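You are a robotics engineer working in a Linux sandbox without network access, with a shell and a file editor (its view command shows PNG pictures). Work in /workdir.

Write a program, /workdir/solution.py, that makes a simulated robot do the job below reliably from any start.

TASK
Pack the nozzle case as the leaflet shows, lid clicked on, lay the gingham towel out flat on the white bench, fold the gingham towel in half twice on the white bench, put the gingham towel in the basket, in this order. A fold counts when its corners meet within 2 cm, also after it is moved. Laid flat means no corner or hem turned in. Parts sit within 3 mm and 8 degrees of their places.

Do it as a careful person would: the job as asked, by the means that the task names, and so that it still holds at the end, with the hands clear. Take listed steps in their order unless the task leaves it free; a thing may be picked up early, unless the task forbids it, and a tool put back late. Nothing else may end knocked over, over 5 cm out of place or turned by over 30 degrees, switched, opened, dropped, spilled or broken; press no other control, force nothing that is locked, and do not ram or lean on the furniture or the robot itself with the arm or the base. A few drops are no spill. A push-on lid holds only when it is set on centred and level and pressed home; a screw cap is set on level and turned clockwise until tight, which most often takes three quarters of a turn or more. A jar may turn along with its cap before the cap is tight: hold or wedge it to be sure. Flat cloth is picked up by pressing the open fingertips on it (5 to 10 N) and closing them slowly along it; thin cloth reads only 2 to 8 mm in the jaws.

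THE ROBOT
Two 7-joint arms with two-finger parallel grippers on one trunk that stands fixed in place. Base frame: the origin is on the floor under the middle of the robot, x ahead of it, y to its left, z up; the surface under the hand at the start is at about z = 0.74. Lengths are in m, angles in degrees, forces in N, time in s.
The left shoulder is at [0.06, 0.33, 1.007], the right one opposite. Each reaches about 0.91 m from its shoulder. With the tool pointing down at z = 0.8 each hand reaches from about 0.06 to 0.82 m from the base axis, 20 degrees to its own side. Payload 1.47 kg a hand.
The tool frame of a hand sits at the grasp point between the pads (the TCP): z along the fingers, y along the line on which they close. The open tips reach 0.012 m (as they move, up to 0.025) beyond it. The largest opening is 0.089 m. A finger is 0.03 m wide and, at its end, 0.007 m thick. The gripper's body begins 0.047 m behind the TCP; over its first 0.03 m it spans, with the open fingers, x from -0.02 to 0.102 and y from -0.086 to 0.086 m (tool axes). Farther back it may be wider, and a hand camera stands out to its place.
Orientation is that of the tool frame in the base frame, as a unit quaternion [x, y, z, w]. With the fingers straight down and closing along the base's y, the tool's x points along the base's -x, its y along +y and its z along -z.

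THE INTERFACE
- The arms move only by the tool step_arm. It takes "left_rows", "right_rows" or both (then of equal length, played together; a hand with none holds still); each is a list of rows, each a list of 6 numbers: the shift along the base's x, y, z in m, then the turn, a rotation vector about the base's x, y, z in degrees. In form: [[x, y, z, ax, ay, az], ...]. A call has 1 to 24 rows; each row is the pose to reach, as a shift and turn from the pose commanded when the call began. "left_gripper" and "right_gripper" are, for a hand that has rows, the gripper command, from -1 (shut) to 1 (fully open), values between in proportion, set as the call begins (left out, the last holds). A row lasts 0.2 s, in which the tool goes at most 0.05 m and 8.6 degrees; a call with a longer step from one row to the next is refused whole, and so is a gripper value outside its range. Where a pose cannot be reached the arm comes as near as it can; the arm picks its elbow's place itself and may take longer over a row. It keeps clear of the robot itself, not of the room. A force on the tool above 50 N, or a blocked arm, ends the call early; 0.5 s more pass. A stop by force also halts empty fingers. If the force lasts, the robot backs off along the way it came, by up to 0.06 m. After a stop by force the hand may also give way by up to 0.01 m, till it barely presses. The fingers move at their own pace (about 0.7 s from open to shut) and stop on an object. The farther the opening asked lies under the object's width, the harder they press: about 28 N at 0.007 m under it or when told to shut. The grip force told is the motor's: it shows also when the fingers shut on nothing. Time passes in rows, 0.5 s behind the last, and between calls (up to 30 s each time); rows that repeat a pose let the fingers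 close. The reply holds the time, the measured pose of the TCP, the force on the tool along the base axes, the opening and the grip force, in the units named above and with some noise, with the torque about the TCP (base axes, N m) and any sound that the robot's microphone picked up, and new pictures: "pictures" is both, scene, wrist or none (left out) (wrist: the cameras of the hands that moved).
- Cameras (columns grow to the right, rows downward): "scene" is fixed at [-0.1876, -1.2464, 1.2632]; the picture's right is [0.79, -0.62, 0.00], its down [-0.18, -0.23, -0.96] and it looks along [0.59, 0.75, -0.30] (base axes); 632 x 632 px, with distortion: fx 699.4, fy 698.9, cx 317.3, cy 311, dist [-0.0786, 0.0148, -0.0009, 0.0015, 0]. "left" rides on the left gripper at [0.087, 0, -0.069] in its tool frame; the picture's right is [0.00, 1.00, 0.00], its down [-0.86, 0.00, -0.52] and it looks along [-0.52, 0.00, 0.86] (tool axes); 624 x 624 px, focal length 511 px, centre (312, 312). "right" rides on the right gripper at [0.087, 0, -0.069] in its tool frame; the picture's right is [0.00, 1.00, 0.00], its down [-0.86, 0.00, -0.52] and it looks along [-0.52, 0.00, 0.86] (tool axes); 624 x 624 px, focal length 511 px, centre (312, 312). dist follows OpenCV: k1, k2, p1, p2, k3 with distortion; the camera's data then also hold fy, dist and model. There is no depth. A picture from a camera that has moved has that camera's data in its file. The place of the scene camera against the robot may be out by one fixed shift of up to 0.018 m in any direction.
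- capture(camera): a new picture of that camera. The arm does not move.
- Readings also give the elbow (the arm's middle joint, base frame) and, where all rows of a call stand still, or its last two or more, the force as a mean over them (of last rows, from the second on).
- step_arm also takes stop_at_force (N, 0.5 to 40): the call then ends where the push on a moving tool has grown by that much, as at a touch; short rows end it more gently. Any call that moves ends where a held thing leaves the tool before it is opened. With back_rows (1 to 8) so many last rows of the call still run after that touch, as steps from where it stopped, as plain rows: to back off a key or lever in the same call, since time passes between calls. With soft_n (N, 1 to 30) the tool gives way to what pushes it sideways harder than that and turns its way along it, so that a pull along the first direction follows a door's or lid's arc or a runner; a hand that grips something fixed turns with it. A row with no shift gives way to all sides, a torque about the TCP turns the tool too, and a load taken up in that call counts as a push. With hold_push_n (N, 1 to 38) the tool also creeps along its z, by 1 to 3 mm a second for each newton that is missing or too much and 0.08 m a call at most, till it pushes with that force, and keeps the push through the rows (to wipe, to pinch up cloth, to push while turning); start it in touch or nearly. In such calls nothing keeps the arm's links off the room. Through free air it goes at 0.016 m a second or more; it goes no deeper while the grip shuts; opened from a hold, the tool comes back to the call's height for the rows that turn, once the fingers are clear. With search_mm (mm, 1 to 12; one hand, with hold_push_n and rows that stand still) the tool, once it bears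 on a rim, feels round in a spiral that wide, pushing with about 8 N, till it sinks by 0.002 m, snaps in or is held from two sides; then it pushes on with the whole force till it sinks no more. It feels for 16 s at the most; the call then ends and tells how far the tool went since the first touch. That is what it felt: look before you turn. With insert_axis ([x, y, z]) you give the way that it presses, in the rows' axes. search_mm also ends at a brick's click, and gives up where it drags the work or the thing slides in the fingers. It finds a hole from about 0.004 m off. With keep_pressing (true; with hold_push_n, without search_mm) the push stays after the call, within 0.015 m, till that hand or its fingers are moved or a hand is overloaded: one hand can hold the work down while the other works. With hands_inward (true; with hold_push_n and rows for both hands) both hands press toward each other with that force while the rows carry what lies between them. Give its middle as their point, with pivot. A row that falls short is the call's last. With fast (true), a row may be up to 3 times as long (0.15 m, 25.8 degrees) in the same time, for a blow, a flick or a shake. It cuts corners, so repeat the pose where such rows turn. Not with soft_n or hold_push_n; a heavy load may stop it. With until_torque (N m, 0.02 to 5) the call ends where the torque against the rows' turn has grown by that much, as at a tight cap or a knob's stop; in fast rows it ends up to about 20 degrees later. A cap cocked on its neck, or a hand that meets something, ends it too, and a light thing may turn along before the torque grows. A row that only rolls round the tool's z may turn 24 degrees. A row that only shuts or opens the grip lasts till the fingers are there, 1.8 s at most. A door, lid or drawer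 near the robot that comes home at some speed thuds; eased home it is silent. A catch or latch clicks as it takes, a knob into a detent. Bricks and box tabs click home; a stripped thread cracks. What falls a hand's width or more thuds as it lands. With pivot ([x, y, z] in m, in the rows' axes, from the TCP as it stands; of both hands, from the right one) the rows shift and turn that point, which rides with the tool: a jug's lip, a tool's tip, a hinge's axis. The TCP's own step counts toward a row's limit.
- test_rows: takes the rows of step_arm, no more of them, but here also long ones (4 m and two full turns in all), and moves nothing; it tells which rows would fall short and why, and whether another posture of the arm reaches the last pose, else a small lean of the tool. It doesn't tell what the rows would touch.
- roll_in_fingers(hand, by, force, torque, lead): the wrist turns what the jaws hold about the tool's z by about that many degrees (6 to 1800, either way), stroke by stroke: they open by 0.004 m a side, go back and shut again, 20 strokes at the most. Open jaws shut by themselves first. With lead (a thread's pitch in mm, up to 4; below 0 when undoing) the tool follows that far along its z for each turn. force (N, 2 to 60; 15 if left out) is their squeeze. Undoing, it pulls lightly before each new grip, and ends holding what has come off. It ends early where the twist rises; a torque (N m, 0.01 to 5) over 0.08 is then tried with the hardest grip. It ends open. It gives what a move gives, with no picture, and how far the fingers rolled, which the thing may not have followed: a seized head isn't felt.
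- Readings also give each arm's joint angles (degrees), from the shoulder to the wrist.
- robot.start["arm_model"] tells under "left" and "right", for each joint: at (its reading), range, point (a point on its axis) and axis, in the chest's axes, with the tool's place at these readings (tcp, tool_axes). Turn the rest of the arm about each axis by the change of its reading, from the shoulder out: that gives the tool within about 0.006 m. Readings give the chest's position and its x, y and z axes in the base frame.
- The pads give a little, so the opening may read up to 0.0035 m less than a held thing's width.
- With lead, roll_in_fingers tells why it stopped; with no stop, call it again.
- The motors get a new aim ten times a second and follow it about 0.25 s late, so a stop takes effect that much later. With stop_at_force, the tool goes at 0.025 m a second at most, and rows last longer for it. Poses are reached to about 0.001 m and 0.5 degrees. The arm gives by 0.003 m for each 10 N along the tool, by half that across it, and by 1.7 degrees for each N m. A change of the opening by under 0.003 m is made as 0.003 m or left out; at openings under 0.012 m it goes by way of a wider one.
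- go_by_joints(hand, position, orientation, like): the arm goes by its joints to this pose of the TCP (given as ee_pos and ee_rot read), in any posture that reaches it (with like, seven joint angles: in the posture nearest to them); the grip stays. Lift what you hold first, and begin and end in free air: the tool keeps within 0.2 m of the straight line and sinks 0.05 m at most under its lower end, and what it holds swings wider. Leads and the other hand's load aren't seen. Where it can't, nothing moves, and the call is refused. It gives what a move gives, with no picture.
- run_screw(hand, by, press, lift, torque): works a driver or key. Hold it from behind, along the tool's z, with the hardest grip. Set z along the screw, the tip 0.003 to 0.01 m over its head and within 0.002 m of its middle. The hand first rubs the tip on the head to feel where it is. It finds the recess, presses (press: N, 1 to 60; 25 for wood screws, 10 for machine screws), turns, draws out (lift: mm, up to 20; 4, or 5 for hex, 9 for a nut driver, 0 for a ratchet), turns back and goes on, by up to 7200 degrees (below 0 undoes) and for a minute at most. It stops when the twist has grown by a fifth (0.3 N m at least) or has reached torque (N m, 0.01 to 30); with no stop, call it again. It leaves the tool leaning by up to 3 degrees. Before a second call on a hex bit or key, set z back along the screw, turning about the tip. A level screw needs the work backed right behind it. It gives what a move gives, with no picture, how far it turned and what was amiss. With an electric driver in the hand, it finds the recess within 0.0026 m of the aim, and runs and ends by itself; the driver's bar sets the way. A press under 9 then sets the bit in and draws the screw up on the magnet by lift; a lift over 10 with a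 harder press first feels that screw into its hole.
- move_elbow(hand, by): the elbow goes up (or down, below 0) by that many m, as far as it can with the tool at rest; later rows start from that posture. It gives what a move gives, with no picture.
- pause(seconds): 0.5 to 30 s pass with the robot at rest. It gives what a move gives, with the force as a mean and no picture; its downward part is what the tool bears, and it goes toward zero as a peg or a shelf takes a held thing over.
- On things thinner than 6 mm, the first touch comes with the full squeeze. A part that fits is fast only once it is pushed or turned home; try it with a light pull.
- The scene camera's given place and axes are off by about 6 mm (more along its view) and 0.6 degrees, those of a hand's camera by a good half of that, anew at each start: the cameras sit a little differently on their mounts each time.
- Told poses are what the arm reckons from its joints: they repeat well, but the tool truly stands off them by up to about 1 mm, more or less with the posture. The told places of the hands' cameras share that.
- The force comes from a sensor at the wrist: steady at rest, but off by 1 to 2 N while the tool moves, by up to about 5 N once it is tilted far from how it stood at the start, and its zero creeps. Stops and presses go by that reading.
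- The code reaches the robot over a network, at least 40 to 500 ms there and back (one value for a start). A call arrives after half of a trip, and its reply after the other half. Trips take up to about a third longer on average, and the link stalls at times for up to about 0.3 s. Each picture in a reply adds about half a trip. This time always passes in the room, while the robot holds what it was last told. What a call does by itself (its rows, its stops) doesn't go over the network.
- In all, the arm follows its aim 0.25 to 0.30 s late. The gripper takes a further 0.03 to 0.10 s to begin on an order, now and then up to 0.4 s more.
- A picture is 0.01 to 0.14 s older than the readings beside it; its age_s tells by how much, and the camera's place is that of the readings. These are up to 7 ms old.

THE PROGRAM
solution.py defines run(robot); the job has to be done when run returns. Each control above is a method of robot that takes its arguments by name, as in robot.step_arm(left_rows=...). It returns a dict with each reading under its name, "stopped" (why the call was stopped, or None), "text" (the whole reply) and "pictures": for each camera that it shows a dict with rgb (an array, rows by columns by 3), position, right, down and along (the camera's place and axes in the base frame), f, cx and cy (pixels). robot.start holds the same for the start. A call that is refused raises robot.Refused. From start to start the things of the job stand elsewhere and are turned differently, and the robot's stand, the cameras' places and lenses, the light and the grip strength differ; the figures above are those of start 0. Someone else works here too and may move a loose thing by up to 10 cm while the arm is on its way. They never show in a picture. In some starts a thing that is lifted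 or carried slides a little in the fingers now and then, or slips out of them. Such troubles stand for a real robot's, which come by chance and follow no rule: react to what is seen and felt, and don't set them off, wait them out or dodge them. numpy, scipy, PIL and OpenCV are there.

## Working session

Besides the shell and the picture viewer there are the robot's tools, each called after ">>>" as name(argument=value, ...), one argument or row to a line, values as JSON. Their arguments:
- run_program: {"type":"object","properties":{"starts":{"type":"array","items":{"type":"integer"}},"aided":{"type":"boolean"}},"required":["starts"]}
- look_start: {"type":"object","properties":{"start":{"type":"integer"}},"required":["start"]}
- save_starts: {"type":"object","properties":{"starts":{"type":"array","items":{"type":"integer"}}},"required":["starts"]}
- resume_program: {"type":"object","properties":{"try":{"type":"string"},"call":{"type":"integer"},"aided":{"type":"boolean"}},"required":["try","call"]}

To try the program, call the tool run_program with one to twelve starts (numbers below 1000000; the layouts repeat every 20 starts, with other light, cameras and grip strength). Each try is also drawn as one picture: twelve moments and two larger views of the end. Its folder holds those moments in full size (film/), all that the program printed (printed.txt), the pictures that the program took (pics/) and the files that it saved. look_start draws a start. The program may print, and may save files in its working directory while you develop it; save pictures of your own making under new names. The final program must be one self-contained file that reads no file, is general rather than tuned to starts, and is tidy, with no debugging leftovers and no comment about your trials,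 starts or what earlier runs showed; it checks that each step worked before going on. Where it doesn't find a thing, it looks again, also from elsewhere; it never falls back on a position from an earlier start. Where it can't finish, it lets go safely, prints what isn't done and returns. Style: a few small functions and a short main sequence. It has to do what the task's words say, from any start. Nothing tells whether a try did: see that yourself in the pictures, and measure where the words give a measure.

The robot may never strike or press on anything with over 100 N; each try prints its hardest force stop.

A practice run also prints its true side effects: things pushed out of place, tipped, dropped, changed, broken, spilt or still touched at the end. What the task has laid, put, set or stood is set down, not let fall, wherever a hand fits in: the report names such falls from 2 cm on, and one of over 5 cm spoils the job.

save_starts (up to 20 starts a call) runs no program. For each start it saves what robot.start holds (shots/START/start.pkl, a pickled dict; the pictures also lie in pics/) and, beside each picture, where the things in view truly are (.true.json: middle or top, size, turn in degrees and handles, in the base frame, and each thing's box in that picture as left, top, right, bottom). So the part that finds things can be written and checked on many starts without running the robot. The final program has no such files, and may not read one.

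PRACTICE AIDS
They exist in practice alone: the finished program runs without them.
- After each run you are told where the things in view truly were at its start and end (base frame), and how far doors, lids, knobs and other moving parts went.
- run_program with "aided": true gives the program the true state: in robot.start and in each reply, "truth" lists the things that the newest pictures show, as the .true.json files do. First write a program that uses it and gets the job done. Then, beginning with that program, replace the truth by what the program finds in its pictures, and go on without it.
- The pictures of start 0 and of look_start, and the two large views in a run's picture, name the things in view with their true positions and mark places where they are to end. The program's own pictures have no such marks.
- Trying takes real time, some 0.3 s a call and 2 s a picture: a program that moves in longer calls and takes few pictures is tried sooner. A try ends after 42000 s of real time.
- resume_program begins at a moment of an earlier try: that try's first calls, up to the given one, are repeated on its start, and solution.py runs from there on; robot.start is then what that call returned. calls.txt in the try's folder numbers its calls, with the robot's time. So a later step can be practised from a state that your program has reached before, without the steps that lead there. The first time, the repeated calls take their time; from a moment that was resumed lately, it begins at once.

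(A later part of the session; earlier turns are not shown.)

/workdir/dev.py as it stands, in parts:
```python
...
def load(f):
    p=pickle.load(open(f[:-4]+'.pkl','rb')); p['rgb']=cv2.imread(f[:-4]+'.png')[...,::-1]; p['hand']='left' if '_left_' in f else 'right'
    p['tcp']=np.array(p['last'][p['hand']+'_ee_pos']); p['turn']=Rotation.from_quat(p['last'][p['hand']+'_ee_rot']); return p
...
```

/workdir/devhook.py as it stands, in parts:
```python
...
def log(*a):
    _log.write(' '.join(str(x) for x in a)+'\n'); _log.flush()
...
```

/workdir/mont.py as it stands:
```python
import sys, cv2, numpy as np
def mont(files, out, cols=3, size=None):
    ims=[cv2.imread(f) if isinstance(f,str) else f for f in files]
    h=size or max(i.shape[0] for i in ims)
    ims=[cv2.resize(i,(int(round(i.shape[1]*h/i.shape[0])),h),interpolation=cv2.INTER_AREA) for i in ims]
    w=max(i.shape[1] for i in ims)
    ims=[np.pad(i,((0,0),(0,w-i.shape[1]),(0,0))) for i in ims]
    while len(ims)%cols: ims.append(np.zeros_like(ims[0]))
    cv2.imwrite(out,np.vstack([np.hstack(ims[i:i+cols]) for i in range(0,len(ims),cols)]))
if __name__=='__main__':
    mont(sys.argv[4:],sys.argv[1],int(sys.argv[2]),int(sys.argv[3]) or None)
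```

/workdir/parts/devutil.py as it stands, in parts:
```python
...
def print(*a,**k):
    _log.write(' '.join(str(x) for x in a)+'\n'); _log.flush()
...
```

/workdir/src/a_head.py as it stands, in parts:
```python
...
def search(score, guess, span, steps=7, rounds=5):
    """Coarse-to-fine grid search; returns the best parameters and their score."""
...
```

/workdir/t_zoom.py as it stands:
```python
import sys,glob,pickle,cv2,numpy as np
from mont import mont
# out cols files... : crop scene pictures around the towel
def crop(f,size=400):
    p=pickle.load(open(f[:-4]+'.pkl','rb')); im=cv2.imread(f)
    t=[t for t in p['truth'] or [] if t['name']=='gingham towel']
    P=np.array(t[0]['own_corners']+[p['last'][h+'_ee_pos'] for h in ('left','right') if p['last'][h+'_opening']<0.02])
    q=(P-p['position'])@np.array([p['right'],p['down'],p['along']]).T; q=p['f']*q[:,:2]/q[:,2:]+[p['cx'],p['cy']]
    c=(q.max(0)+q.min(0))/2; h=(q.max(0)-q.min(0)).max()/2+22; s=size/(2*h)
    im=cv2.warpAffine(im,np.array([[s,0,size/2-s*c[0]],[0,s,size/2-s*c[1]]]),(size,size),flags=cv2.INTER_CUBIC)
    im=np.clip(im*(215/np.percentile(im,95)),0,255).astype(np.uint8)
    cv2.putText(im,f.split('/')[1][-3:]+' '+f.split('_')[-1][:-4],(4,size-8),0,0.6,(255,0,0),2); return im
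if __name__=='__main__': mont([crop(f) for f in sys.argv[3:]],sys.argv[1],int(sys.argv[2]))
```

View /workdir/v/a.png

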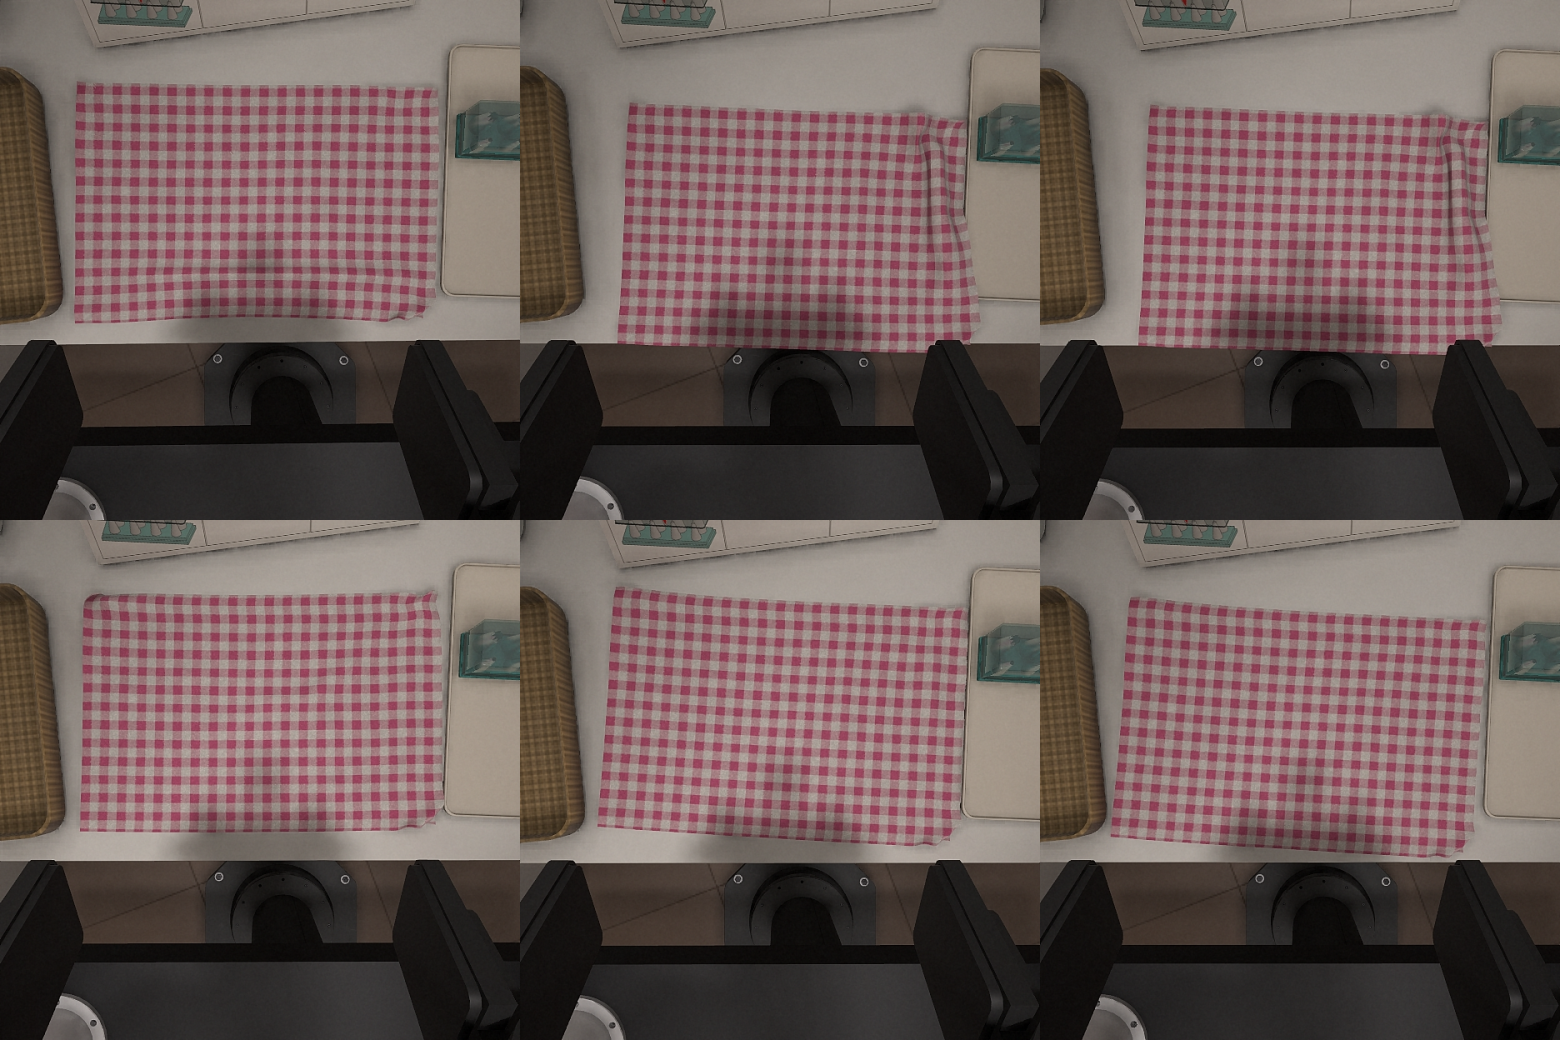

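```bash
cd /workdir && F=""; for s in 901 911 904 914; do F="$F $(ls runs/024_start$s/*scene_pinched3.png | tail -1) $(ls runs/024_start$s/*scene_hang3.png | tail -2 | tr '\n' ' ')"; done; python3 t_zoom.py v/a.png 3 $F; awk '/STEP stow/{p=1} p' runs/024_start911/log.txt | grep -v "^  > [tc]" | cut -c1-200 | sed -n 5,24p
```

```text
  > find_basket () = [ 0.442   0.4549 -9.4073]
    478.3 l[0.3179, 0.0665, 1.1956]y180 F[0.4, 0.2, 0.3] o88.9 e[-0.09, 0.36, 1.27] r[0.4007, -0.3926, 0.9207]y180 F[0.3, 0.1, -0.1] o88.9 e[-0.0, -0.39, 1.29] w0.089  
LOOK 048_left_overview t= 479.2 real=3717 mountq 0.91
    481.5 l[0.4478, 0.2173, 0.9503]y180 F[0.3, 0.1, 0.5] o88.9 e[0.05, 0.33, 1.31]   
STATE fold2miss [161, 230, 167, 233] [4, 8, 8, 8] 0.271
    483.1 l[0.4357, 0.1249, 0.8383]y179 F[0.2, 0.1, 0.6] o46.4 e[0.11, 0.31, 1.3] w0.046  
  > edge_shift ( [0.4356 0.1008] 89.2623) = [0.0001 0.0072]
    485.0 l[0.4358, 0.1221, 0.819]y179 F[0.3, -0.1, 0.7] o46.4 e[0.13, 0.3, 1.3]   
    487.8 l[0.4355, 0.1049, 0.7756]y179 F[0.0, 0.2, 0.4] o46.4 e[0.16, 0.28, 1.28]  {'stop_at_force': 4} 
    488.9 l[0.4356, 0.1058, 0.7728]y179 F[0.1, 0.1, 0.4] o30.2 e[0.16, 0.28, 1.28] w0.030  
    490.0 l[0.4357, 0.1049, 0.7698]y179 F[0.2, 0.0, 0.5] o15.5 e[0.17, 0.28, 1.28] w0.015  
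    491.2 l[0.4359, 0.1061, 0.7688]y179 F[0.2, 0.3, 0.4] o0.0 e[0.17, 0.28, 1.28] w0.000  
    492.5 l[0.4364, 0.1058, 0.77]y179 F[1.9, 0.2, 3.1] o46.1 e[0.17, 0.28, 1.28] w0.046  
    493.6 l[0.4338, 0.1138, 0.8359]y179 F[-0.3, 0.1, 0.3] o45.7 e[0.12, 0.3, 1.3]   
MISS take_crease missed the crease
    494.9 l[0.4344, 0.1139, 0.8366]y179 F[0.2, 0.2, 0.3] o39.6 e[0.12, 0.31, 1.3] r[0.4, -0.3926, 0.9206]y180 F[0.1, 0.4, -0.2] o40.0 e[-0.0, -0.4, 1.29] w0.040  
    495.9 l[0.4346, 0.1138, 0.8696]y179 F[0.3, 0.2, 0.6] o39.6 e[0.1, 0.31, 1.3] r[0.4, -0.3926, 0.9206]y180 F[0.2, 0.0, -0.1] o40.0 e[-0.0, -0.4, 1.29]   
    497.2 l[0.4346, 0.1139, 0.8697]y179 F[0.3, 0.1, 0.3] o88.9 e[0.1, 0.31, 1.3] w0.089  
    500.1 l[0.4218, 0.4565, 1.1611]y180 F[0.0, -0.1, 0.3] o88.9 e[-0.08, 0.35, 1.27]   
LOOK 049_left_look_around t= 501.1 real=3832 mountq 0.91
```

View /workdir/v/a.png

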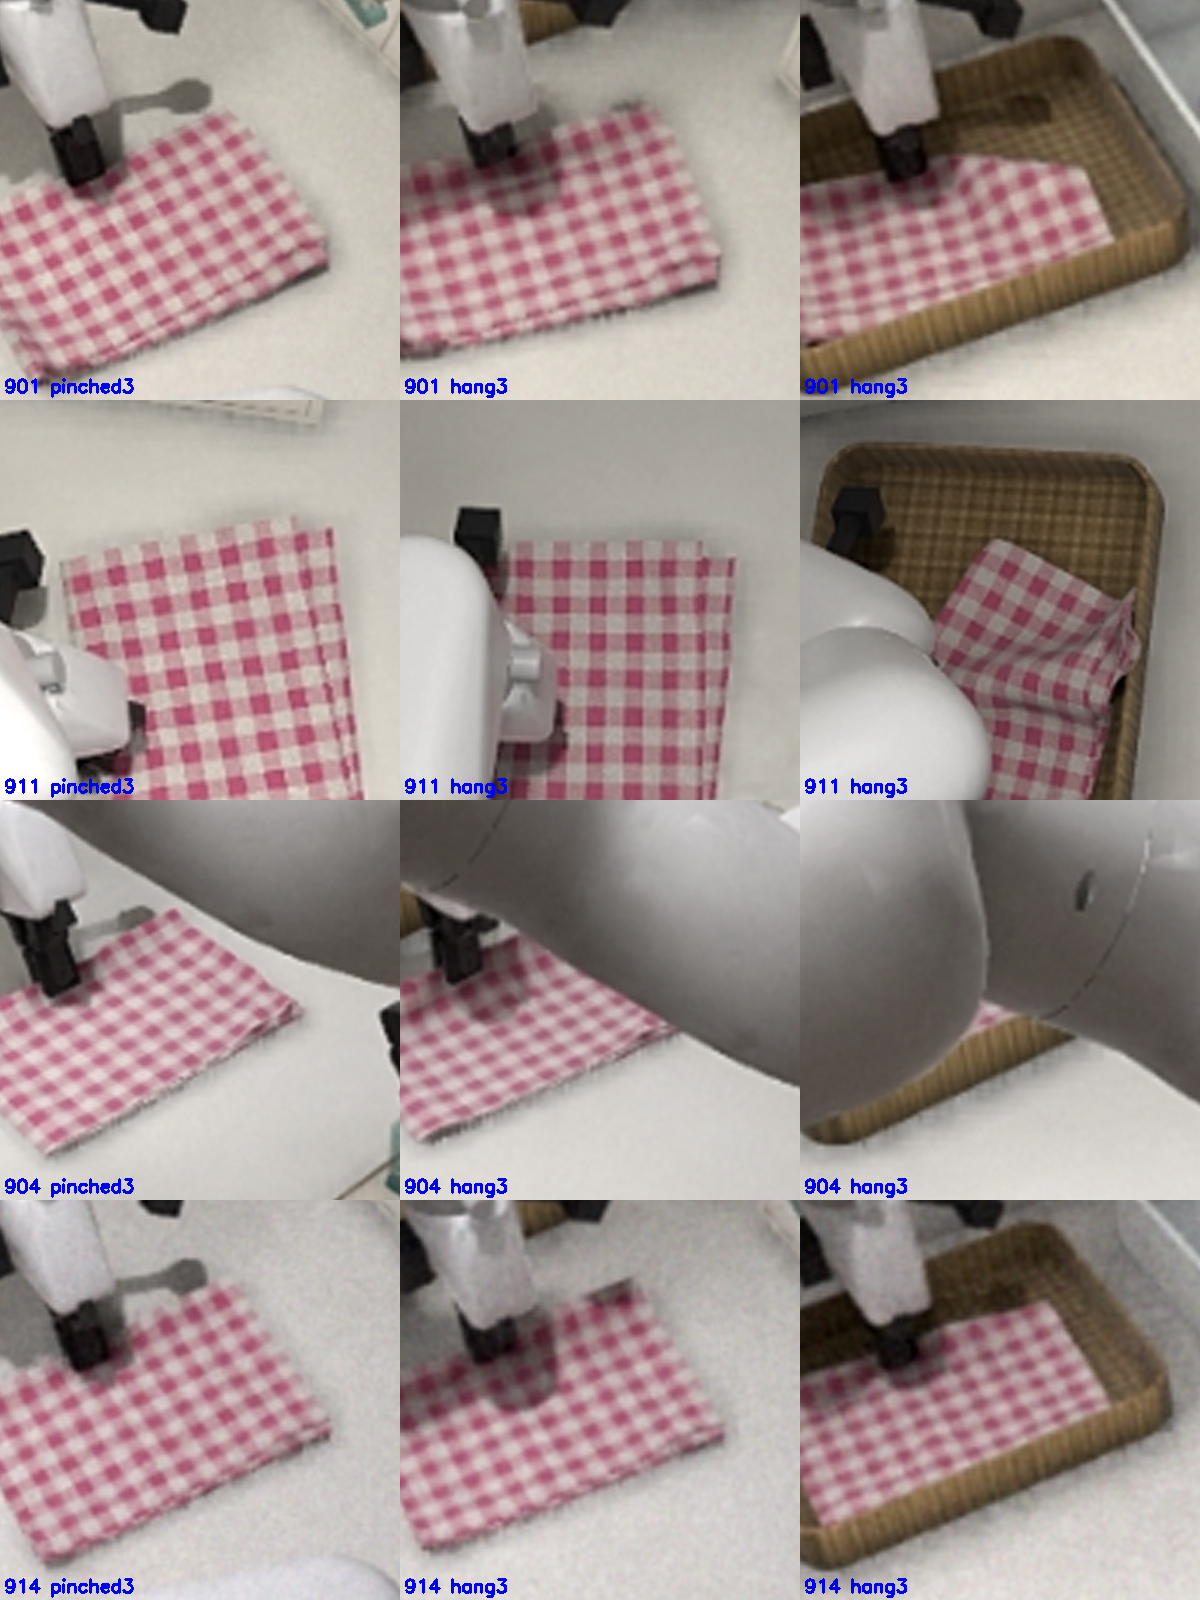

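```bash
cd /workdir && cat > t_elb2.py <<'E'
import re,sys,glob,ast,pickle,numpy as np
L=pickle.load(open('/workdir/layouts.pkl','rb'))
lim=float(sys.argv[2]) if len(sys.argv)>2 else 0.395
for d in sorted(glob.glob(f'runs/{sys.argv[1]}_*')):
    n=int(d.split('start')[-1]); st=''; out={}
    for l in open(d+'/log.txt'):
        if l.startswith('STEP'): st=l.split()[1]
        m=re.search(r' l(\[.*?\])y(-?\d+) F\[.*?\] o\S+ e(\[.*?\])',l)
        if m:
            p,e=ast.literal_eval(m[1]),ast.literal_eval(m[3])
            if e[1]>lim or e[1]<0.1 or e[2]<1.08:
                k=(st[:6],round(p[0]/.06),round(p[1]/.08),round(p[2]/.05))
                if k not in out or abs(e[1]-.3)>abs(out[k][1][1]-.3): out[k]=(p,e,m[2])
    print(n,'wall%.2f'%(L[n%20]['basket']+.26),' '.join('%s(%d %d %d y%s)e%d,%d'%(k[0],*np.multiply(p,100),y,e[0]*100,e[1]*100) for k,(p,e,y) in out.items()))
E
python3 t_elb2.py 024 0.405
```

```text
901 wall0.60 fold_o(37 22 89 y90)e4,44 fold_a(57 9 77 y180)e30,44
902 wall0.51 fold_o(37 22 90 y90)e5,46 fold_a(58 3 77 y179)e32,44 stow(45 38 115 y180)e-7,42
904 wall0.49 fold_o(30 17 85 y90)e-6,43 put_do(30 17 86 y90)e-7,44 fold_a(53 -1 77 y179)e32,42
906 wall0.71 flatte(36 16 119 y180)e-4,43 flatte(23 35 107 y180)e-8,42 flatte(34 37 84 y86)e-3,41 flatte(57 38 76 y134)e23,41 fold_o(44 22 87 y90)e3,3
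907 wall0.63 flatte(29 34 85 y88)e-8,42
910 wall0.58 flatte(27 28 107 y180)e-6,43 flatte(37 30 84 y95)e2,43
911 wall0.57 flatte(33 29 84 y93)e-2,42 flatte(29 29 85 y45)e-7,44 flatte(28 28 81 y45)e-4,43 fold_o(32 23 89 y90)e1,50 stow(42 45 116 y180)e-8,44
912 wall0.53 fold_a(62 4 77 y180)e33,42 stow(47 39 115 y180)e-6,45
913 wall0.51 flatte(40 17 109 y180)e-1,41 flatte(16 19 107 y180)e-4,43 flatte(23 20 84 y90)e-7,48 flatte(27 21 81 y95)e-1,43 flatte(28 19 81 y90)e3,42 flatte(22 21 76 y90)e2,43 flatte(22 21 82 y90)e-4,49 put_do(22 21 82 y90)e-4,49 put_do(22 21 86 y90)e-8,49
914 wall0.63 
916 wall0.47 stow(47 35 115 y180)e-6,41
918 wall0.67 flatte(29 37 84 y91)e-10,44 flatte(25 36 77 y90)e-9,45 flatte(23 35 83 y91)e-15,53 flatte(28 34 81 y91)e-7,41 flatte(23 35 76 y91)e-13,52 flatte(34 13 120 y180)e-4,41
```

```bash
cd /workdir && awk '/STEP fold_once/{p=1} p' runs/024_start906/log.txt | grep -E "^    [0-9]" | head -13 | sed -E 's/ F\[[^]]*\]//g' | cut -c1-170; python3 - <<'E'
import pickle,glob
for s in (906,907,911,902,904):
  for t in ('pinched1','hang1','laid1','hang2','laid2'):
    for f in glob.glob(f'/workdir/runs/024_start{s}/*scene_{t}.pkl')[:1]:
        l=pickle.load(open(f,'rb'))['last']; print(s,t,[round(x) for x in l['left_joint angles']],l['left_elbow'],[round(x) for x in l['right_joint angles']])
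print([ (j['range']) for j in pickle.load(open('/workdir/shots/0/start.pkl','rb'))['arm_model']['left']['joints']])
E
```

```text
    386.4 l[0.5715, 0.2877, 0.8993]y0 o40.0 e[0.17, 0.32, 1.28] r[0.3127, 0.0481, 0.8995]y180 o40.0 e[0.1, -0.28, 1.3] w0.040  
    388.0 l[0.5725, 0.1683, 0.8496]y0 o40.0 e[0.21, 0.29, 1.26] r[0.3113, 0.1679, 0.8497]y180 o40.0 e[0.16, -0.19, 1.25] w0.040  
    390.4 l[0.5683, 0.1693, 0.8167]y0 o40.0 e[0.22, 0.29, 1.26] r[0.3102, 0.1703, 0.8163]y180 o40.0 e[0.17, -0.18, 1.24]   
    393.2 l[0.568, 0.1695, 0.7693]y-0 o40.0 e[0.24, 0.29, 1.24] r[0.3104, 0.1696, 0.7701]y180 o40.0 e[0.18, -0.17, 1.22]  {'stop_at_force': 4} 
    394.5 l[0.5694, 0.1688, 0.7659]y-0 o40.4 e[0.24, 0.28, 1.24] r[0.311, 0.1711, 0.7655]y180 o40.0 e[0.18, -0.16, 1.22]  {'hold_push_n': 8} 
    395.9 l[0.5702, 0.1686, 0.7669]y-0 o26.8 e[0.24, 0.28, 1.24] r[0.3112, 0.1712, 0.7669]y180 o26.4 e[0.18, -0.16, 1.22] w0.028 {'hold_push_n': 8} 
    401.6 l[0.5703, 0.1681, 0.7671]y-0 o14.0 e[0.24, 0.28, 1.24] r[0.3116, 0.1719, 0.7667]y180 o14.8 e[0.18, -0.16, 1.22] w0.016 {'hold_push_n': 8} 
    407.6 l[0.5701, 0.1685, 0.7665]y-0 o2.9 e[0.24, 0.28, 1.24] r[0.3113, 0.1717, 0.7662]y180 o2.3 e[0.18, -0.16, 1.22] w0.000 {'hold_push_n': 8} 
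    410.4 l[0.5661, 0.17, 1.0107]y-0 o2.9 e[0.16, 0.3, 1.28] r[0.3089, 0.1679, 1.0106]y180 o2.3 e[0.14, -0.22, 1.27]   
    414.1 l[0.4708, 0.2282, 1.0157]y90 o2.9 e[0.06, 0.32, 1.31] r[0.4701, -0.0297, 1.0157]y270 o2.3 e[0.13, -0.28, 1.29]   
    417.3 l[0.5972, 0.2283, 1.0001]y90 o2.9 e[0.08, 0.23, 1.29] r[0.5954, -0.0296, 1.0007]y270 o2.3 e[0.13, -0.28, 1.29]   
    422.8 l[0.4415, 0.2286, 0.8747]y90 o2.9 e[0.03, 0.03, 1.0] r[0.4253, -0.0306, 0.859]y270 o2.3 e[0.18, -0.33, 1.28]   
    425.5 l[0.6538, 0.2988, 1.0778]y90 o2.9 e[0.24, 0.13, 1.14] r[0.6376, 0.0405, 1.0617]y270 o2.3 e[0.25, -0.33, 1.24]   
906 pinched1 [12, 29, 5, 114, -4, 37, -160] [0.243, 0.2841, 1.2371] [51, 34, 14, 107, -12, 40, 71]
906 hang1 [-68, -20, 71, 144, -36, -16, -39] [0.0751, 0.234, 1.2883] [30, 7, 4, 119, -82, 28, 11]
907 pinched1 [23, 30, 0, 113, 0, 37, -162] [0.2358, 0.255, 1.2351] [32, 33, 32, 114, -27, 40, 87]
907 hang1 [-2, -4, 14, 131, -98, 9, 16] [0.089, 0.3179, 1.3028] [3, 2, 24, 125, -87, 22, 13]
907 laid1 [26, -2, 34, 174, -116, 50, 82] [0.078, 0.289, 1.3011] [21, 13, 48, 160, -104, 60, 73]
911 pinched1 [40, 34, -13, 106, 12, 40, -161] [0.2259, 0.208, 1.222] [-62, -37, 121, 126, 48, 44, 26]
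911 hang1 [30, -2, -10, 129, -91, 16, 13] [0.1019, 0.316, 1.301] [-67, -23, 80, 133, -60, -5, -5]
911 laid1 [55, 4, 10, 167, -108, 52, 78] [0.093, 0.2679, 1.2959] [14, 5, 50, 167, -110, 55, 78]
911 hang2 [-1, 33, 39, 107, 81, 37, -39] [0.2561, 0.3, 1.229] [50, 8, 3, 120, -26, 91, 62]
911 laid2 [-21, 41, 27, 118, 71, 55, -60] [0.2809, 0.3879, 1.198] [63, 61, 4, 60, -20, 102, 70]
902 pinched1 [48, 16, 0, 135, 0, 29, 46] [0.149, 0.233, 1.2739] [14, 51, 23, 79, -22, 54, -136]
902 hang1 [38, 7, -21, 119, -87, 13, 9] [0.1401, 0.2921, 1.2911] [8, 7, 11, 119, -89, 16, 8]
902 laid1 [63, 7, -10, 162, -119, 48, 78] [0.1071, 0.257, 1.292] [26, 8, 27, 162, -120, 52, 76]
902 hang2 [-2, 55, 55, 89, 49, 23, -19] [0.319, 0.2972, 1.1499] [37, -6, -2, 132, -25, 74, 47]
902 laid2 [-32, 62, 53, 107, 45, 34, -42] [0.315, 0.4411, 1.1141] [52, 39, 4, 96, -20, 73, 66]
904 pinched1 [30, 19, 24, 133, -15, 31, 68] [0.1709, 0.2401, 1.268] [-4, 48, 42, 96, -39, 52, -128]
904 hang1 [9, -2, 12, 129, -89, 16, 11] [0.1019, 0.313, 1.3009] [-67, -27, 83, 137, -31, -7, -29]
904 laid1 [31, 4, 34, 167, -108, 54, 78] [0.1018, 0.271, 1.296] [19, 5, 46, 167, -109, 55, 77]
904 hang2 [4, 54, 55, 90, 58, 17, -24] [0.3109, 0.2668, 1.1539] [34, -8, 7, 139, -32, 83, 54]
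904 laid2 [-29, 61, 56, 114, 58, 26, -51] [0.3161, 0.424, 1.125] [50, 39, 11, 100, -27, 85, 75]Traceback (most recent call last):
  File "<stdin>", line 6, in <module>
KeyError: 'joints'
```

```bash
cd /workdir && python3 sumf2.py 019 2>/dev/null | tr -s ' \n' ' ' | sed -E 's/ (8[01][0-9]) /\n\1 /g' | cut -c1-330; echo; python3 sumf2.py 023 | tr -s ' \n' ' '; echo; cat m_dry2.py | head -50; nproc
```

```text
800 40 25 0.006 0.12 24 1 s2.4/2.0 fold1(-8 -10 -2)(-18 -20 -3) s6.8/5.3 fold2 (0 -11 6)(10 2 8)(6 5 5)(-16 5 5) 25/25 z30 s3.5 basket (1 -9 15)(10 5 13)(2 -3 9)(-14 8 11) 24/24 z32
802 25 25 0.007 0.08 24 -1 s2.3/2.3 fold1(4 7 -1)(9 7 12) s5.5/5.5 fold2 (4 10 1)(-6 -6 1)(-6 -10 2)(7 7 16) 22/26 z29 s4.4 basket (0 -1 6)(-3 -4 6)(-2 -6 9)(6 11 22) 19/24 z27
804 25 0 0.006 0.1 24 -1 s2.8/4.7 fold1(8 4 0)(7 3 17) s3.1/4.7 fold2 (9 17 2)(-5 -4 3)(-4 -10 4)(0 -4 21) 30/30 z28 s6.5 basket (4 4 8)(-2 -5 10)(-4 -5 11)(2 5 25) 12/18 z25
805 0 0 0.005 0.08 4 -1 s2.3/2.3 fold1(8 2 1)(8 2 8) s3.1/4.7 fold2 (10 20 1)(-4 -3 1)(-5 -9 7)(-2 -7 17) 33/34 z30 s6.8 basket (8 7 7)(-2 -7 6)(-3 -7 14)(-3 8 23) 18/23 z35
806 0 0 0.007 0.1 4 1 s2.9/2.3 fold1(-6 -7 -3)(-23 -18 -4) s7.9/5.2 fold2 (5 -11 1)(10 -2 6)(3 10 4)(-19 2 4) 29/29 z26 s4.3 basket (4 -10 13)(20 16 6)(-8 -10 12)(-16 6 26) 38/42 z46
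807 25 0 0.006 0.07 24 -1 s2.9/2.9 fold1(-28 27 -6)(4 29 8) s5.5/4.1 fold2 (-14 -7 3)(6 14 1)(3 -24 5)(6 17 18) 41/43 z29 s3.2 basket (-15 -14 7)(5 -2 6)(1 -10 17)(10 26 20) 48/50 z29
810 40 40 0.008 0.07 4 -1 s10.0/2.4 fold1(5 -3 2)(1 1 10) s7.2/6.8 fold2 (5 11 1)(-3 -5 4)(-2 -6 11)(1 -1 17) 18/21 z18 s3.2 basket (-2 -1 6)(0 -5 10)(0 -4 17)(2 9 22) 14/19 z26
812 40 0 0.005 0.1 24 -1 s7.1/2.4 fold1(14 -5 5)(-11 -3 15) s7.1/7.5 fold2 (8 10 1)(-9 -4 10)(2 -6 18)(-1 0 28) 23/30 z28 s4.1 basket (8 2 6)(-9 -8 14)(1 -4 25)(0 10 31) 20/27 z31
814 0 25 0.007 0.07 4 1 s4.3/2.3 fold1(-16 -14 2)(-27 -23 0) s4.0/4.3 fold2 (-4 -19 7)(7 4 1)(9 27 1)(-13 -11 6) 48/48 z29 s4.0 basket (-5 -4 18)(12 12 6)(5 -4 6)(-13 -4 15) 30/31 z29
816 0 0 0.007 0.13 4 -1 s10.2/2.6 fold1(6 -3 0)(-2 -4 16) s7.7/5.1 fold2 (8 14 1)(-4 -3 1)(-2 -5 5)(-4 -6 19) 23/29 z22 s4.5 basket (8 2 6)(-6 -2 7)(-4 -3 12)(0 4 23) 15/19 z38 

805 (-1 -1 55 0.015 (60 0.005 0.013 0.45 0.011 20 0.006 0.015 s2.3/2.3 fold1(-1 0 2)(0 4 2) s4.7/4.7 fold2 (3 9 1)(0 -3 1)(-2 -7 10)(-1 0 11) 17/19 z18 s4.7/4.7 s6.8 basket (1 2 6)(1 -3 7)(-1 -3 17)(-1 4 16) 7/12 z21 
def run(robot):
    arms=Arms(robot); first=True
    for side in (-1,1):
        g=lambda x,yc,z,lean: leaning({h:pose((x,yc+0.126*OUTER[h]),z,180+90*side) for h in BOTH},lean,-AHEAD)
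        reach(arms,g(0.5,0.0,1.0,0),[0],width=0.004)
        for x in (0.31,0.36,0.41):
            out=[]
            for yc in (-0.04,0.0,0.04,0.08):
                best=0
                for lean in (30,40,50,60,70):
                    call={}
                    for h in BOTH:
                        here=arms.at(h); ps=[by_tips(h,p[h]) for p in (g(x+0.25,yc,0.97,lean),g(x+0.12,yc,0.85,lean),g(x,yc,0.757,lean))]
                        call[h+'_rows']=[np.r_[p[:3]-here[:3],(rotation(p)*rotation(here).inv()).as_rotvec(degrees=True)].tolist() for p in ps]
                    r=robot.test_rows(**call); log(side,x,yc,lean,r['text'][:500])
                    if first: print({k:str(v)[:200] for k,v in r.items()}); first=False
2
```

```bash
cd /workdir && cat > t_r2s.py <<'E'
import re,sys,glob,ast,numpy as np
# per spread: pinch readings, where the fingers stood from the true corners, gap, and what came out
for run in sys.argv[1:]:
  for d in sorted(glob.glob(f'runs/{run}_*')):
    out=[]; C=None; cur=None
    for l in open(d+'/log.txt'):
        m=re.search(r'TRUE towel (\[\[.*\]\]) top (\S+)',l)
        if m: C=np.array(ast.literal_eval(m[1]))*1000
        if l.startswith('STEP fold') or 'pinched1' in l: break
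        if 'w0.040' in l and 'hold_push' not in l: pass
        if 'w0.000' in l and 'hold_push' in l and '> ' not in l and C is not None:
            P=[np.array(ast.literal_eval(x))*1000 for x in re.findall(r' [lr](\[.*?\])y',l)]; o=re.findall(r' o(\d\S+)',l)
            if len(P)==2:
                k=[np.argmin(np.linalg.norm(C[:,:2]-p[:2],axis=1)) for p in P]
                cur='c%d%d '%tuple(k)+' '.join('(%d,%d)%s'%(*(p[:2]-C[i,:2]),x) for p,i,x in zip(P,k,o))
        if l.startswith('GAP') and cur: cur+=' g'+l.split()[1]
        if l.startswith('STATE spread') and cur:
            s=re.findall(r'\[(.*?)\]',l); cur+=' -> '+s[0].replace(' ','')+' b'+s[1].replace(' ','')+' L%d,%d'%(np.linalg.norm((C[0]-C[3])[:2]),np.linalg.norm((C[1]-C[2])[:2]))
            if cur.startswith('c01'): out.append(cur)
            cur=None
    print(d[-3:],*out[:1])
E
python3 t_r2s.py 017 019 024
```

```text
700 c01 (-10,-10)2.4 (-10,13)2.4 g448 -> 466,294,475,304 b6,6,4,3 L307,298
702 c01 (13,-14)2.3 (13,10)2.3 g452 -> 473,293,473,312 b5,12,5,2 L308,309
704 c01 (14,-12)2.5 (10,12)2.1 g462 -> 472,309,475,312 b5,1,5,3 L308,311
705 c01 (13,-11)2.4 (12,14)2.4 g452 -> 466,308,465,310 b5,9,7,2 L305,311
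706 c01 (13,-11)2.4 (11,13)2.4 g446 -> 471,293,472,311 b4,9,5,2 L308,308
707 c01 (11,-12)2.4 (13,18)2.4 g442 -> 474,292,472,313 b3,9,4,3 L308,307
710 c01 (12,-11)2.3 (10,13)2.1 g454 -> 470,306,475,313 b4,2,4,1 L308,310
712 c01 (12,-12)2.3 (8,26)2.3 g437 -> 459,299,472,313 b3,12,6,3 L309,305
713 c01 (11,-12)2.4 (10,13)2.7 g446 -> 465,304,472,312 b4,4,6,2 L308,310
714 c01 (12,-12)2.4 (12,13)6.7 g450 -> 472,298,465,312 b4,11,7,3 L307,309
716 c01 (13,-14)2.4 (11,12)2.0 g444 -> 468,306,472,313 b4,4,6,2 L308,312
718 c01 (12,-10)2.3 (13,14)2.3 g450 -> 475,298,468,312 b5,9,6,1 L311,308
800 c01 (12,-13)2.4 (11,13)2.4 g451 -> 480,293,471,304 b2,2,6,4 L301,294
802 c01 (11,-13)2.3 (14,18)2.3 g438 -> 463,301,473,312 b4,9,5,3 L306,307
804 c01 (12,-12)2.8 (11,12)2.5 g455 -> 468,301,472,311 b4,6,4,3 L308,306
805 c01 (14,-12)2.3 (11,12)2.3 g454 -> 472,304,472,310 b6,5,7,2 L307,308
806 c01 (10,-11)2.3 (11,13)2.9 g453 -> 475,292,470,307 b4,9,7,2 L307,310
807 c01 (12,-25)2.3 (13,14)2.9 g441 -> 471,302,475,314 b3,7,5,1 L310,309
810 c01 (13,-17)2.4 (12,14)7.2 g447 -> 464,309,473,312 b4,5,5,3 L308,314
812 c01 (12,-11)2.4 (10,10)6.8 g437 -> 462,285,466,310 b4,16,8,3 L306,305
813
814 c01 (12,-13)2.3 (12,12)2.3 g442 -> 470,291,474,312 b4,11,4,3 L309,310
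816 c01 (13,-12)2.6 (12,12)2.6 g450 -> 467,303,473,313 b4,9,5,2 L308,306
818
901 c01 (13,-11)2.4 (11,13)2.4 g453 -> 483,291,470,298 b2,2,6,2 L294,297
902 c01 (13,-12)2.3 (13,12)7.2 g453 -> 474,294,472,312 b5,11,6,3 L307,309
904 c01 (13,-13)2.2 (11,13)1.5 g462 -> 475,309,472,312 b5,2,6,3 L307,314
906 c01 (12,-12)2.9 (13,12)2.3 g450 -> 475,294,477,312 b5,11,5,2 L311,310
907 c01 (11,-11)2.9 (12,13)2.5 g457 -> 477,291,473,308 b4,3,5,3 L305,296
910 c01 (15,-17)3.2 (12,12)2.8 g447 -> 458,298,472,315 b2,17,5,3 L311,305
911 c01 (13,-27)2.5 (10,13)2.5 g437 -> 469,302,471,313 b3,8,6,1 L309,308
912 c01 (12,-11)2.3 (12,22)2.3 g434 -> 463,303,475,311 b4,8,5,2 L308,310
913 c01 (13,-11)2.4 (12,12)3.5 g451 -> 463,301,473,311 b4,10,5,3 L307,306
914 c01 (13,-10)2.6 (9,13)1.6 g461 -> 473,310,473,311 b5,1,6,2 L306,315
916 c01 (12,-17)2.3 (12,13)2.3 g447 -> 480,292,470,300 b2,3,6,2 L294,296
918 c01 (13,-11)2.4 (11,13)2.4 g452 -> 477,293,472,310 b4,10,4,1 L309,310
```

```bash
cd /workdir && ls && wc -l src/*.py && cat src/a_head.py
```

```text
build.py
crop.py
dev.py
devhook.py
exp1.py
exp2.py
exp3.py
exp6.py
exp7.py
exp9.py
layouts.pkl
m_c3.py
m_c4.py
m_c5.py
m_cloth.py
m_cloth2.py
m_dry.py
m_dry2.py
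m_ear.py
m_elb.py
m_full.py
m_hooks.py
m_log.py
m_noz.py
m_r1.py
mont.py
parts
pics
runs
shots
solution.py
src
src_bak_015
src_bak_016
src_bak_017
src_bak_019
start0
sumcloth.py
sumf2.py
sumfold.py
sumlog.py
sumnoz.py
t_cal.py
t_cal2.py
t_case.py
t_ear.py
t_ear2.py
t_elb.py
t_elb2.py
t_f1.py
t_f2.py
t_fake.py
t_held0.py
t_held1.py
t_held2.py
t_lid.py
t_noz0.py
t_noz1.py
t_noz2.py
t_noz3.py
t_over.py
t_pin.py
t_place.py
t_r.py
t_r2.py
t_r2s.py
t_r3.py
t_r4.py
t_see.py
t_see2.py
t_see3.py
t_see4.py
t_see5.py
t_see6.py
t_tip.py
t_zoom.py
v
   86 src/a_head.py
  121 src/b_arms.py
  280 src/c_case.py
  121 src/d_see.py
  372 src/e_towel.py
   28 src/z_main.py
 1008 total
"""Packs the nozzle case, then spreads the gingham towel, folds it twice and lays it in the basket."""
from collections import namedtuple
from itertools import product

import cv2
import numpy as np
from scipy.ndimage import map_coordinates
from scipy.spatial.transform import Rotation

BENCH = 0.74
WIDE = 0.089
BOTH, LEFT, RIGHT = ("left", "right"), ("left",), ("right",)
SHOULDER = {"left": np.array([0.06, 0.33, 1.007]), "right": np.array([0.06, -0.33, 1.007])}
MOUNT = np.array([0.0, -0.0388, -0.104])


class Setback(Exception):
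    """A step did not go as planned; the caller looks again and tries anew."""


# ---------------------------------------------------------------- geometry

def unit(angle):
    return np.stack([np.cos(np.radians(angle)), np.sin(np.radians(angle))], -1)


def heading(v):
    return np.degrees(np.arctan2(v[1], v[0]))


def wrap(angle, about=0.0, period=360.0):
    return about + (angle - about + period / 2) % period - period / 2


def at_height(xy, z):
    return np.concatenate([xy, np.broadcast_to(z, np.shape(xy)[:-1])[..., None]], -1)


def pose(xy, z, yaw=180.0, pitch=0.0):
    """Tool pose; the camera faces towards yaw, and a pitch of -31 makes it look straight down."""
    return np.array([xy[0], xy[1], z, yaw, pitch, 0.0])


def rotation(p):
    return Rotation.from_euler("ZYX", [p[3], -p[4], p[5]], degrees=True) * Rotation.from_quat([0, 1, 0, 0])


def strain(hand, p):
    """1 where a pose is too far out for the arm, -1 where it would fold the arm against its base, else 0."""
    along = rotation(p).apply([0, 0, 1])
    wrist = p[:3] - 0.247 * along - SHOULDER[hand]
    if np.hypot(wrist @ along, np.linalg.norm(np.cross(wrist, along)) - 0.076) > 0.63:
        return 1
    return -int(p[2] > 0.9 and np.linalg.norm(wrist[:2]) < 0.26)


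def leaned(hand, p):
    """The pose with the tool leaned as far as the arm needs to reach it."""
    way, out = strain(hand, p), heading(p[:2] - SHOULDER[hand][:2])
    for lean in range(0, 50, 2):
        q = p + np.r_[0, 0, 0, 0, way * lean * unit(out - p[3])]
        if strain(hand, q) * way <= 0:
            break
    return q


def overhead(hand, xy, z):
    """The pose in which the hand's camera looks at a point of the bench from this height, straight down if it can."""
    for slant in range(0, 32, 3):
        p = pose(np.add(xy, [(z - BENCH) * np.tan(np.radians(slant)), 0]), z, 180, slant - 31)
        p[:3] -= rotation(p).apply([0.087, 0, -0.069])
        if strain(hand, p) >= 0:
            break
    return p


def search(score, guess, span, steps=7, rounds=5):
    """Coarse-to-fine grid search; returns the best parameters and their score."""
    grid = np.array(list(product(np.linspace(-1, 1, steps), repeat=len(guess))))
    for level in range(rounds):
        tries = guess + grid * span * (2.5 / steps) ** level
        scores = score(tries)
        guess = tries[np.argmax(scores)]
    return guess, scores.max()
```

```bash
cd /workdir && cat src/b_arms.py src/z_main.py
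```

```text
# ---------------------------------------------------------------- cameras and arms

class View:
    """One picture of a hand camera, which stands off the TCP by mount (in the camera's axes)."""

    def __init__(self, picture, tcp, mount):
        self.rgb = picture["rgb"].astype(np.float32)
        self.grey = self.rgb.mean(2)
        self.axes = np.array([picture["right"], picture["down"], picture["along"]])
        self.position = tcp + mount @ self.axes
        self.f, self.centre = picture["f"], np.array([picture["cx"], picture["cy"]]) - 0.5

    def project(self, points):
        local = (points - self.position) @ self.axes.T
        return self.f * local[..., :2] / np.maximum(local[..., 2:], 1e-3) + self.centre

    def sees(self, points, margin=0):
        return np.all(np.abs(self.project(points) - self.centre) < self.centre - margin, -1)

    def sample(self, image, points):
        pixels = self.project(points)
        return map_coordinates(image, [pixels[..., 1], pixels[..., 0]], order=1, mode="nearest")

    def on_plane(self, pixels, z):
        rays = at_height((pixels - self.centre) / self.f, 1.0) @ self.axes
        return self.position[:2] + rays[..., :2] * (z - self.position[2]) / np.minimum(rays[..., 2:], -1e-3)


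def fit_mount(picture, tcp, turn):
    """Where the hand's camera really sits, from the outline of the wide open fingers."""
    view, along = View(picture, tcp, MOUNT), np.linspace(0.15, 0.9, 12)[:, None]
    edge = np.array([-0.015, 0.045, 0.012]) + np.vstack([along * [0.03, 0, 0], along * [0, 0, -0.012]])
    edge = np.vstack([edge, edge * [1, -1, 1]])
    outward = np.tile(np.repeat([[0, 0, 1.0], [-1, 0, 0]], 12, 0), (2, 1))
    points = np.array([tcp + turn.apply(edge + outward * d / 1000) for d in (0.4, 1.2, 4, -0.4, -1.2, -4)])
    dark = np.median(view.sample(view.grey, tcp + turn.apply(edge * [0.3, 1, 0])))
    light = np.clip((view.grey - dark) / (dark + 30), 0.2, 1.2)

    def score(mounts):
        values = view.sample(light, points - ((mounts - MOUNT) @ view.axes)[:, None, None])
        return (values[:, :3] - values[:, 3:]).mean((1, 2))
    return search(score, MOUNT, np.array([0.008, 0.008, 0.014]), steps=9)


class Arms:
    """Absolute poses and calibrated pictures on top of the robot's relative rows."""

    def __init__(self, robot):
        self.robot, self.last = robot, robot.start
        self.yaw = {"left": 180 + self.last["left_joint angles"][6], "right": 180 - self.last["right_joint angles"][6]}
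        self.mount = {hand: (MOUNT, 0.0) for hand in BOTH}
        for hand in BOTH:
            if hand in self.last["pictures"]:
                self.view(hand)

    def at(self, hand):
        turn = Rotation.from_quat(self.last[hand + "_ee_rot"]) * Rotation.from_quat([0, 1, 0, 0]).inv()
        yaw, pitch, roll = turn.as_euler("ZYX", degrees=True)
        return np.r_[self.last[hand + "_ee_pos"], wrap(yaw, self.yaw[hand]), -pitch, roll]

    def opening(self, hand):
        return self.last[hand + "_opening"]

    def view(self, hand):
        picture, here = self.last["pictures"][hand], self.at(hand)
        if self.opening(hand) > WIDE - 0.001 and self.mount[hand][1] < 0.9:
            self.mount[hand] = max(self.mount[hand], fit_mount(picture, here[:3], rotation(here)), key=lambda m: m[1])
        return View(picture, here[:3], self.mount[hand][0])

    def look(self, hand):
        self.hold([hand], pictures="wrist")
        return self.view(hand)

    def play(self, rows, width=None, **options):
        """Plays equally long lists of poses; tells whether a touch that was asked for ended them."""
        for first in range(0, len(next(iter(rows.values()))), 24):
            call = dict(options)
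            for hand, poses in rows.items():
                here, part = self.at(hand), poses[first:first + 24]
                call[hand + "_rows"] = [
                    np.r_[p[:3] - here[:3], (rotation(p) * rotation(here).inv()).as_rotvec(degrees=True)].tolist()
                    for p in part]
                if width is not None:
                    call[hand + "_gripper"] = float(np.clip(2 * width / WIDE - 1, -1, 1))
            self.last = self.robot.step_arm(**call)
            self.yaw.update({hand: self.at(hand)[3] for hand in rows})
            stop = self.last["stopped"]
            if stop and "stop_at_force" in options and "changed by" in stop:
                return True
            if stop:
                raise Setback(stop)
            off = max(np.linalg.norm(self.at(h)[:3] - poses[first:first + 24][-1][:3]) for h, poses in rows.items())
            if off > 0.015 and "hold_push_n" not in options:
                raise Setback("a pose was out of reach")
        return False

    def raise_elbow(self):
        """Brings the left elbow back over its arm, where it is clear of the wall."""
        if abs(self.last["left_joint angles"][2]) > 30:
            self.last = self.robot.move_elbow(hand="left", by=0.2)

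    def move(self, paths, step=0.048, rest=0, **options):
        """Moves one or both hands in straight lines through a pose or a list of poses."""
        if "left" in paths and self.last["left_elbow"][1] > 0.38:
            self.raise_elbow()
        ways = {h: [self.at(h)] + [leaned(h, p) for p in np.atleast_2d(path)] for h, path in paths.items()}
        rows = {hand: [] for hand in ways}
        for leg in range(1, len(next(iter(ways.values())))):
            spans = [way[leg] - way[leg - 1] for way in ways.values()]
            count = max(max(np.linalg.norm(s[:3]) / step, np.linalg.norm(s[3:]) / 7.0) for s in spans)
            for hand, way in ways.items():
                rows[hand] += list(np.linspace(way[leg - 1], way[leg], max(int(np.ceil(count)), 1) + 1)[1:])
        return self.play({hand: r + r[-1:] * rest for hand, r in rows.items()}, **options)

    def rise(self, hands, by, **options):
        return self.move({hand: self.at(hand) + [0, 0, by, 0, 0, 0] for hand in hands}, **options)

    def hold(self, hands, rows=1, **options):
        return self.play({hand: [self.at(hand)] * rows for hand in hands}, **options)


# ---------------------------------------------------------------- the job

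def attempt(step, recover, arms, *args, tries=3):
    """Runs a step; after a setback the hands let go safely and the step begins anew with a look."""
    for left in reversed(range(tries)):
        try:
            return step(arms, *args)
        except (Setback, arms.robot.Refused):
            recover(arms)
            if not left:
                raise


def run(robot):
    arms = Arms(robot)
    to_do = ["pack the nozzles", "click the lid on", "lay the towel flat", "fold it twice", "put it in the basket"]
    try:
        case = attempt(pack_nozzles, stand_down, arms)
        to_do.pop(0)
        attempt(close_lid, stand_down, arms, case)
        to_do.pop(0)
        bench = attempt(find_bench, lift_clear, arms)
        for step in (flatten, fold_twice, stow):
            attempt(step, lift_clear, arms, bench, tries=2)
            to_do.pop(0)
        print("The case is packed and shut, and the towel lies folded in the basket.")
    except (Setback, robot.Refused) as trouble:
        print(f"Stopped: {trouble}. Not done: {', '.join(to_do)}.")
```

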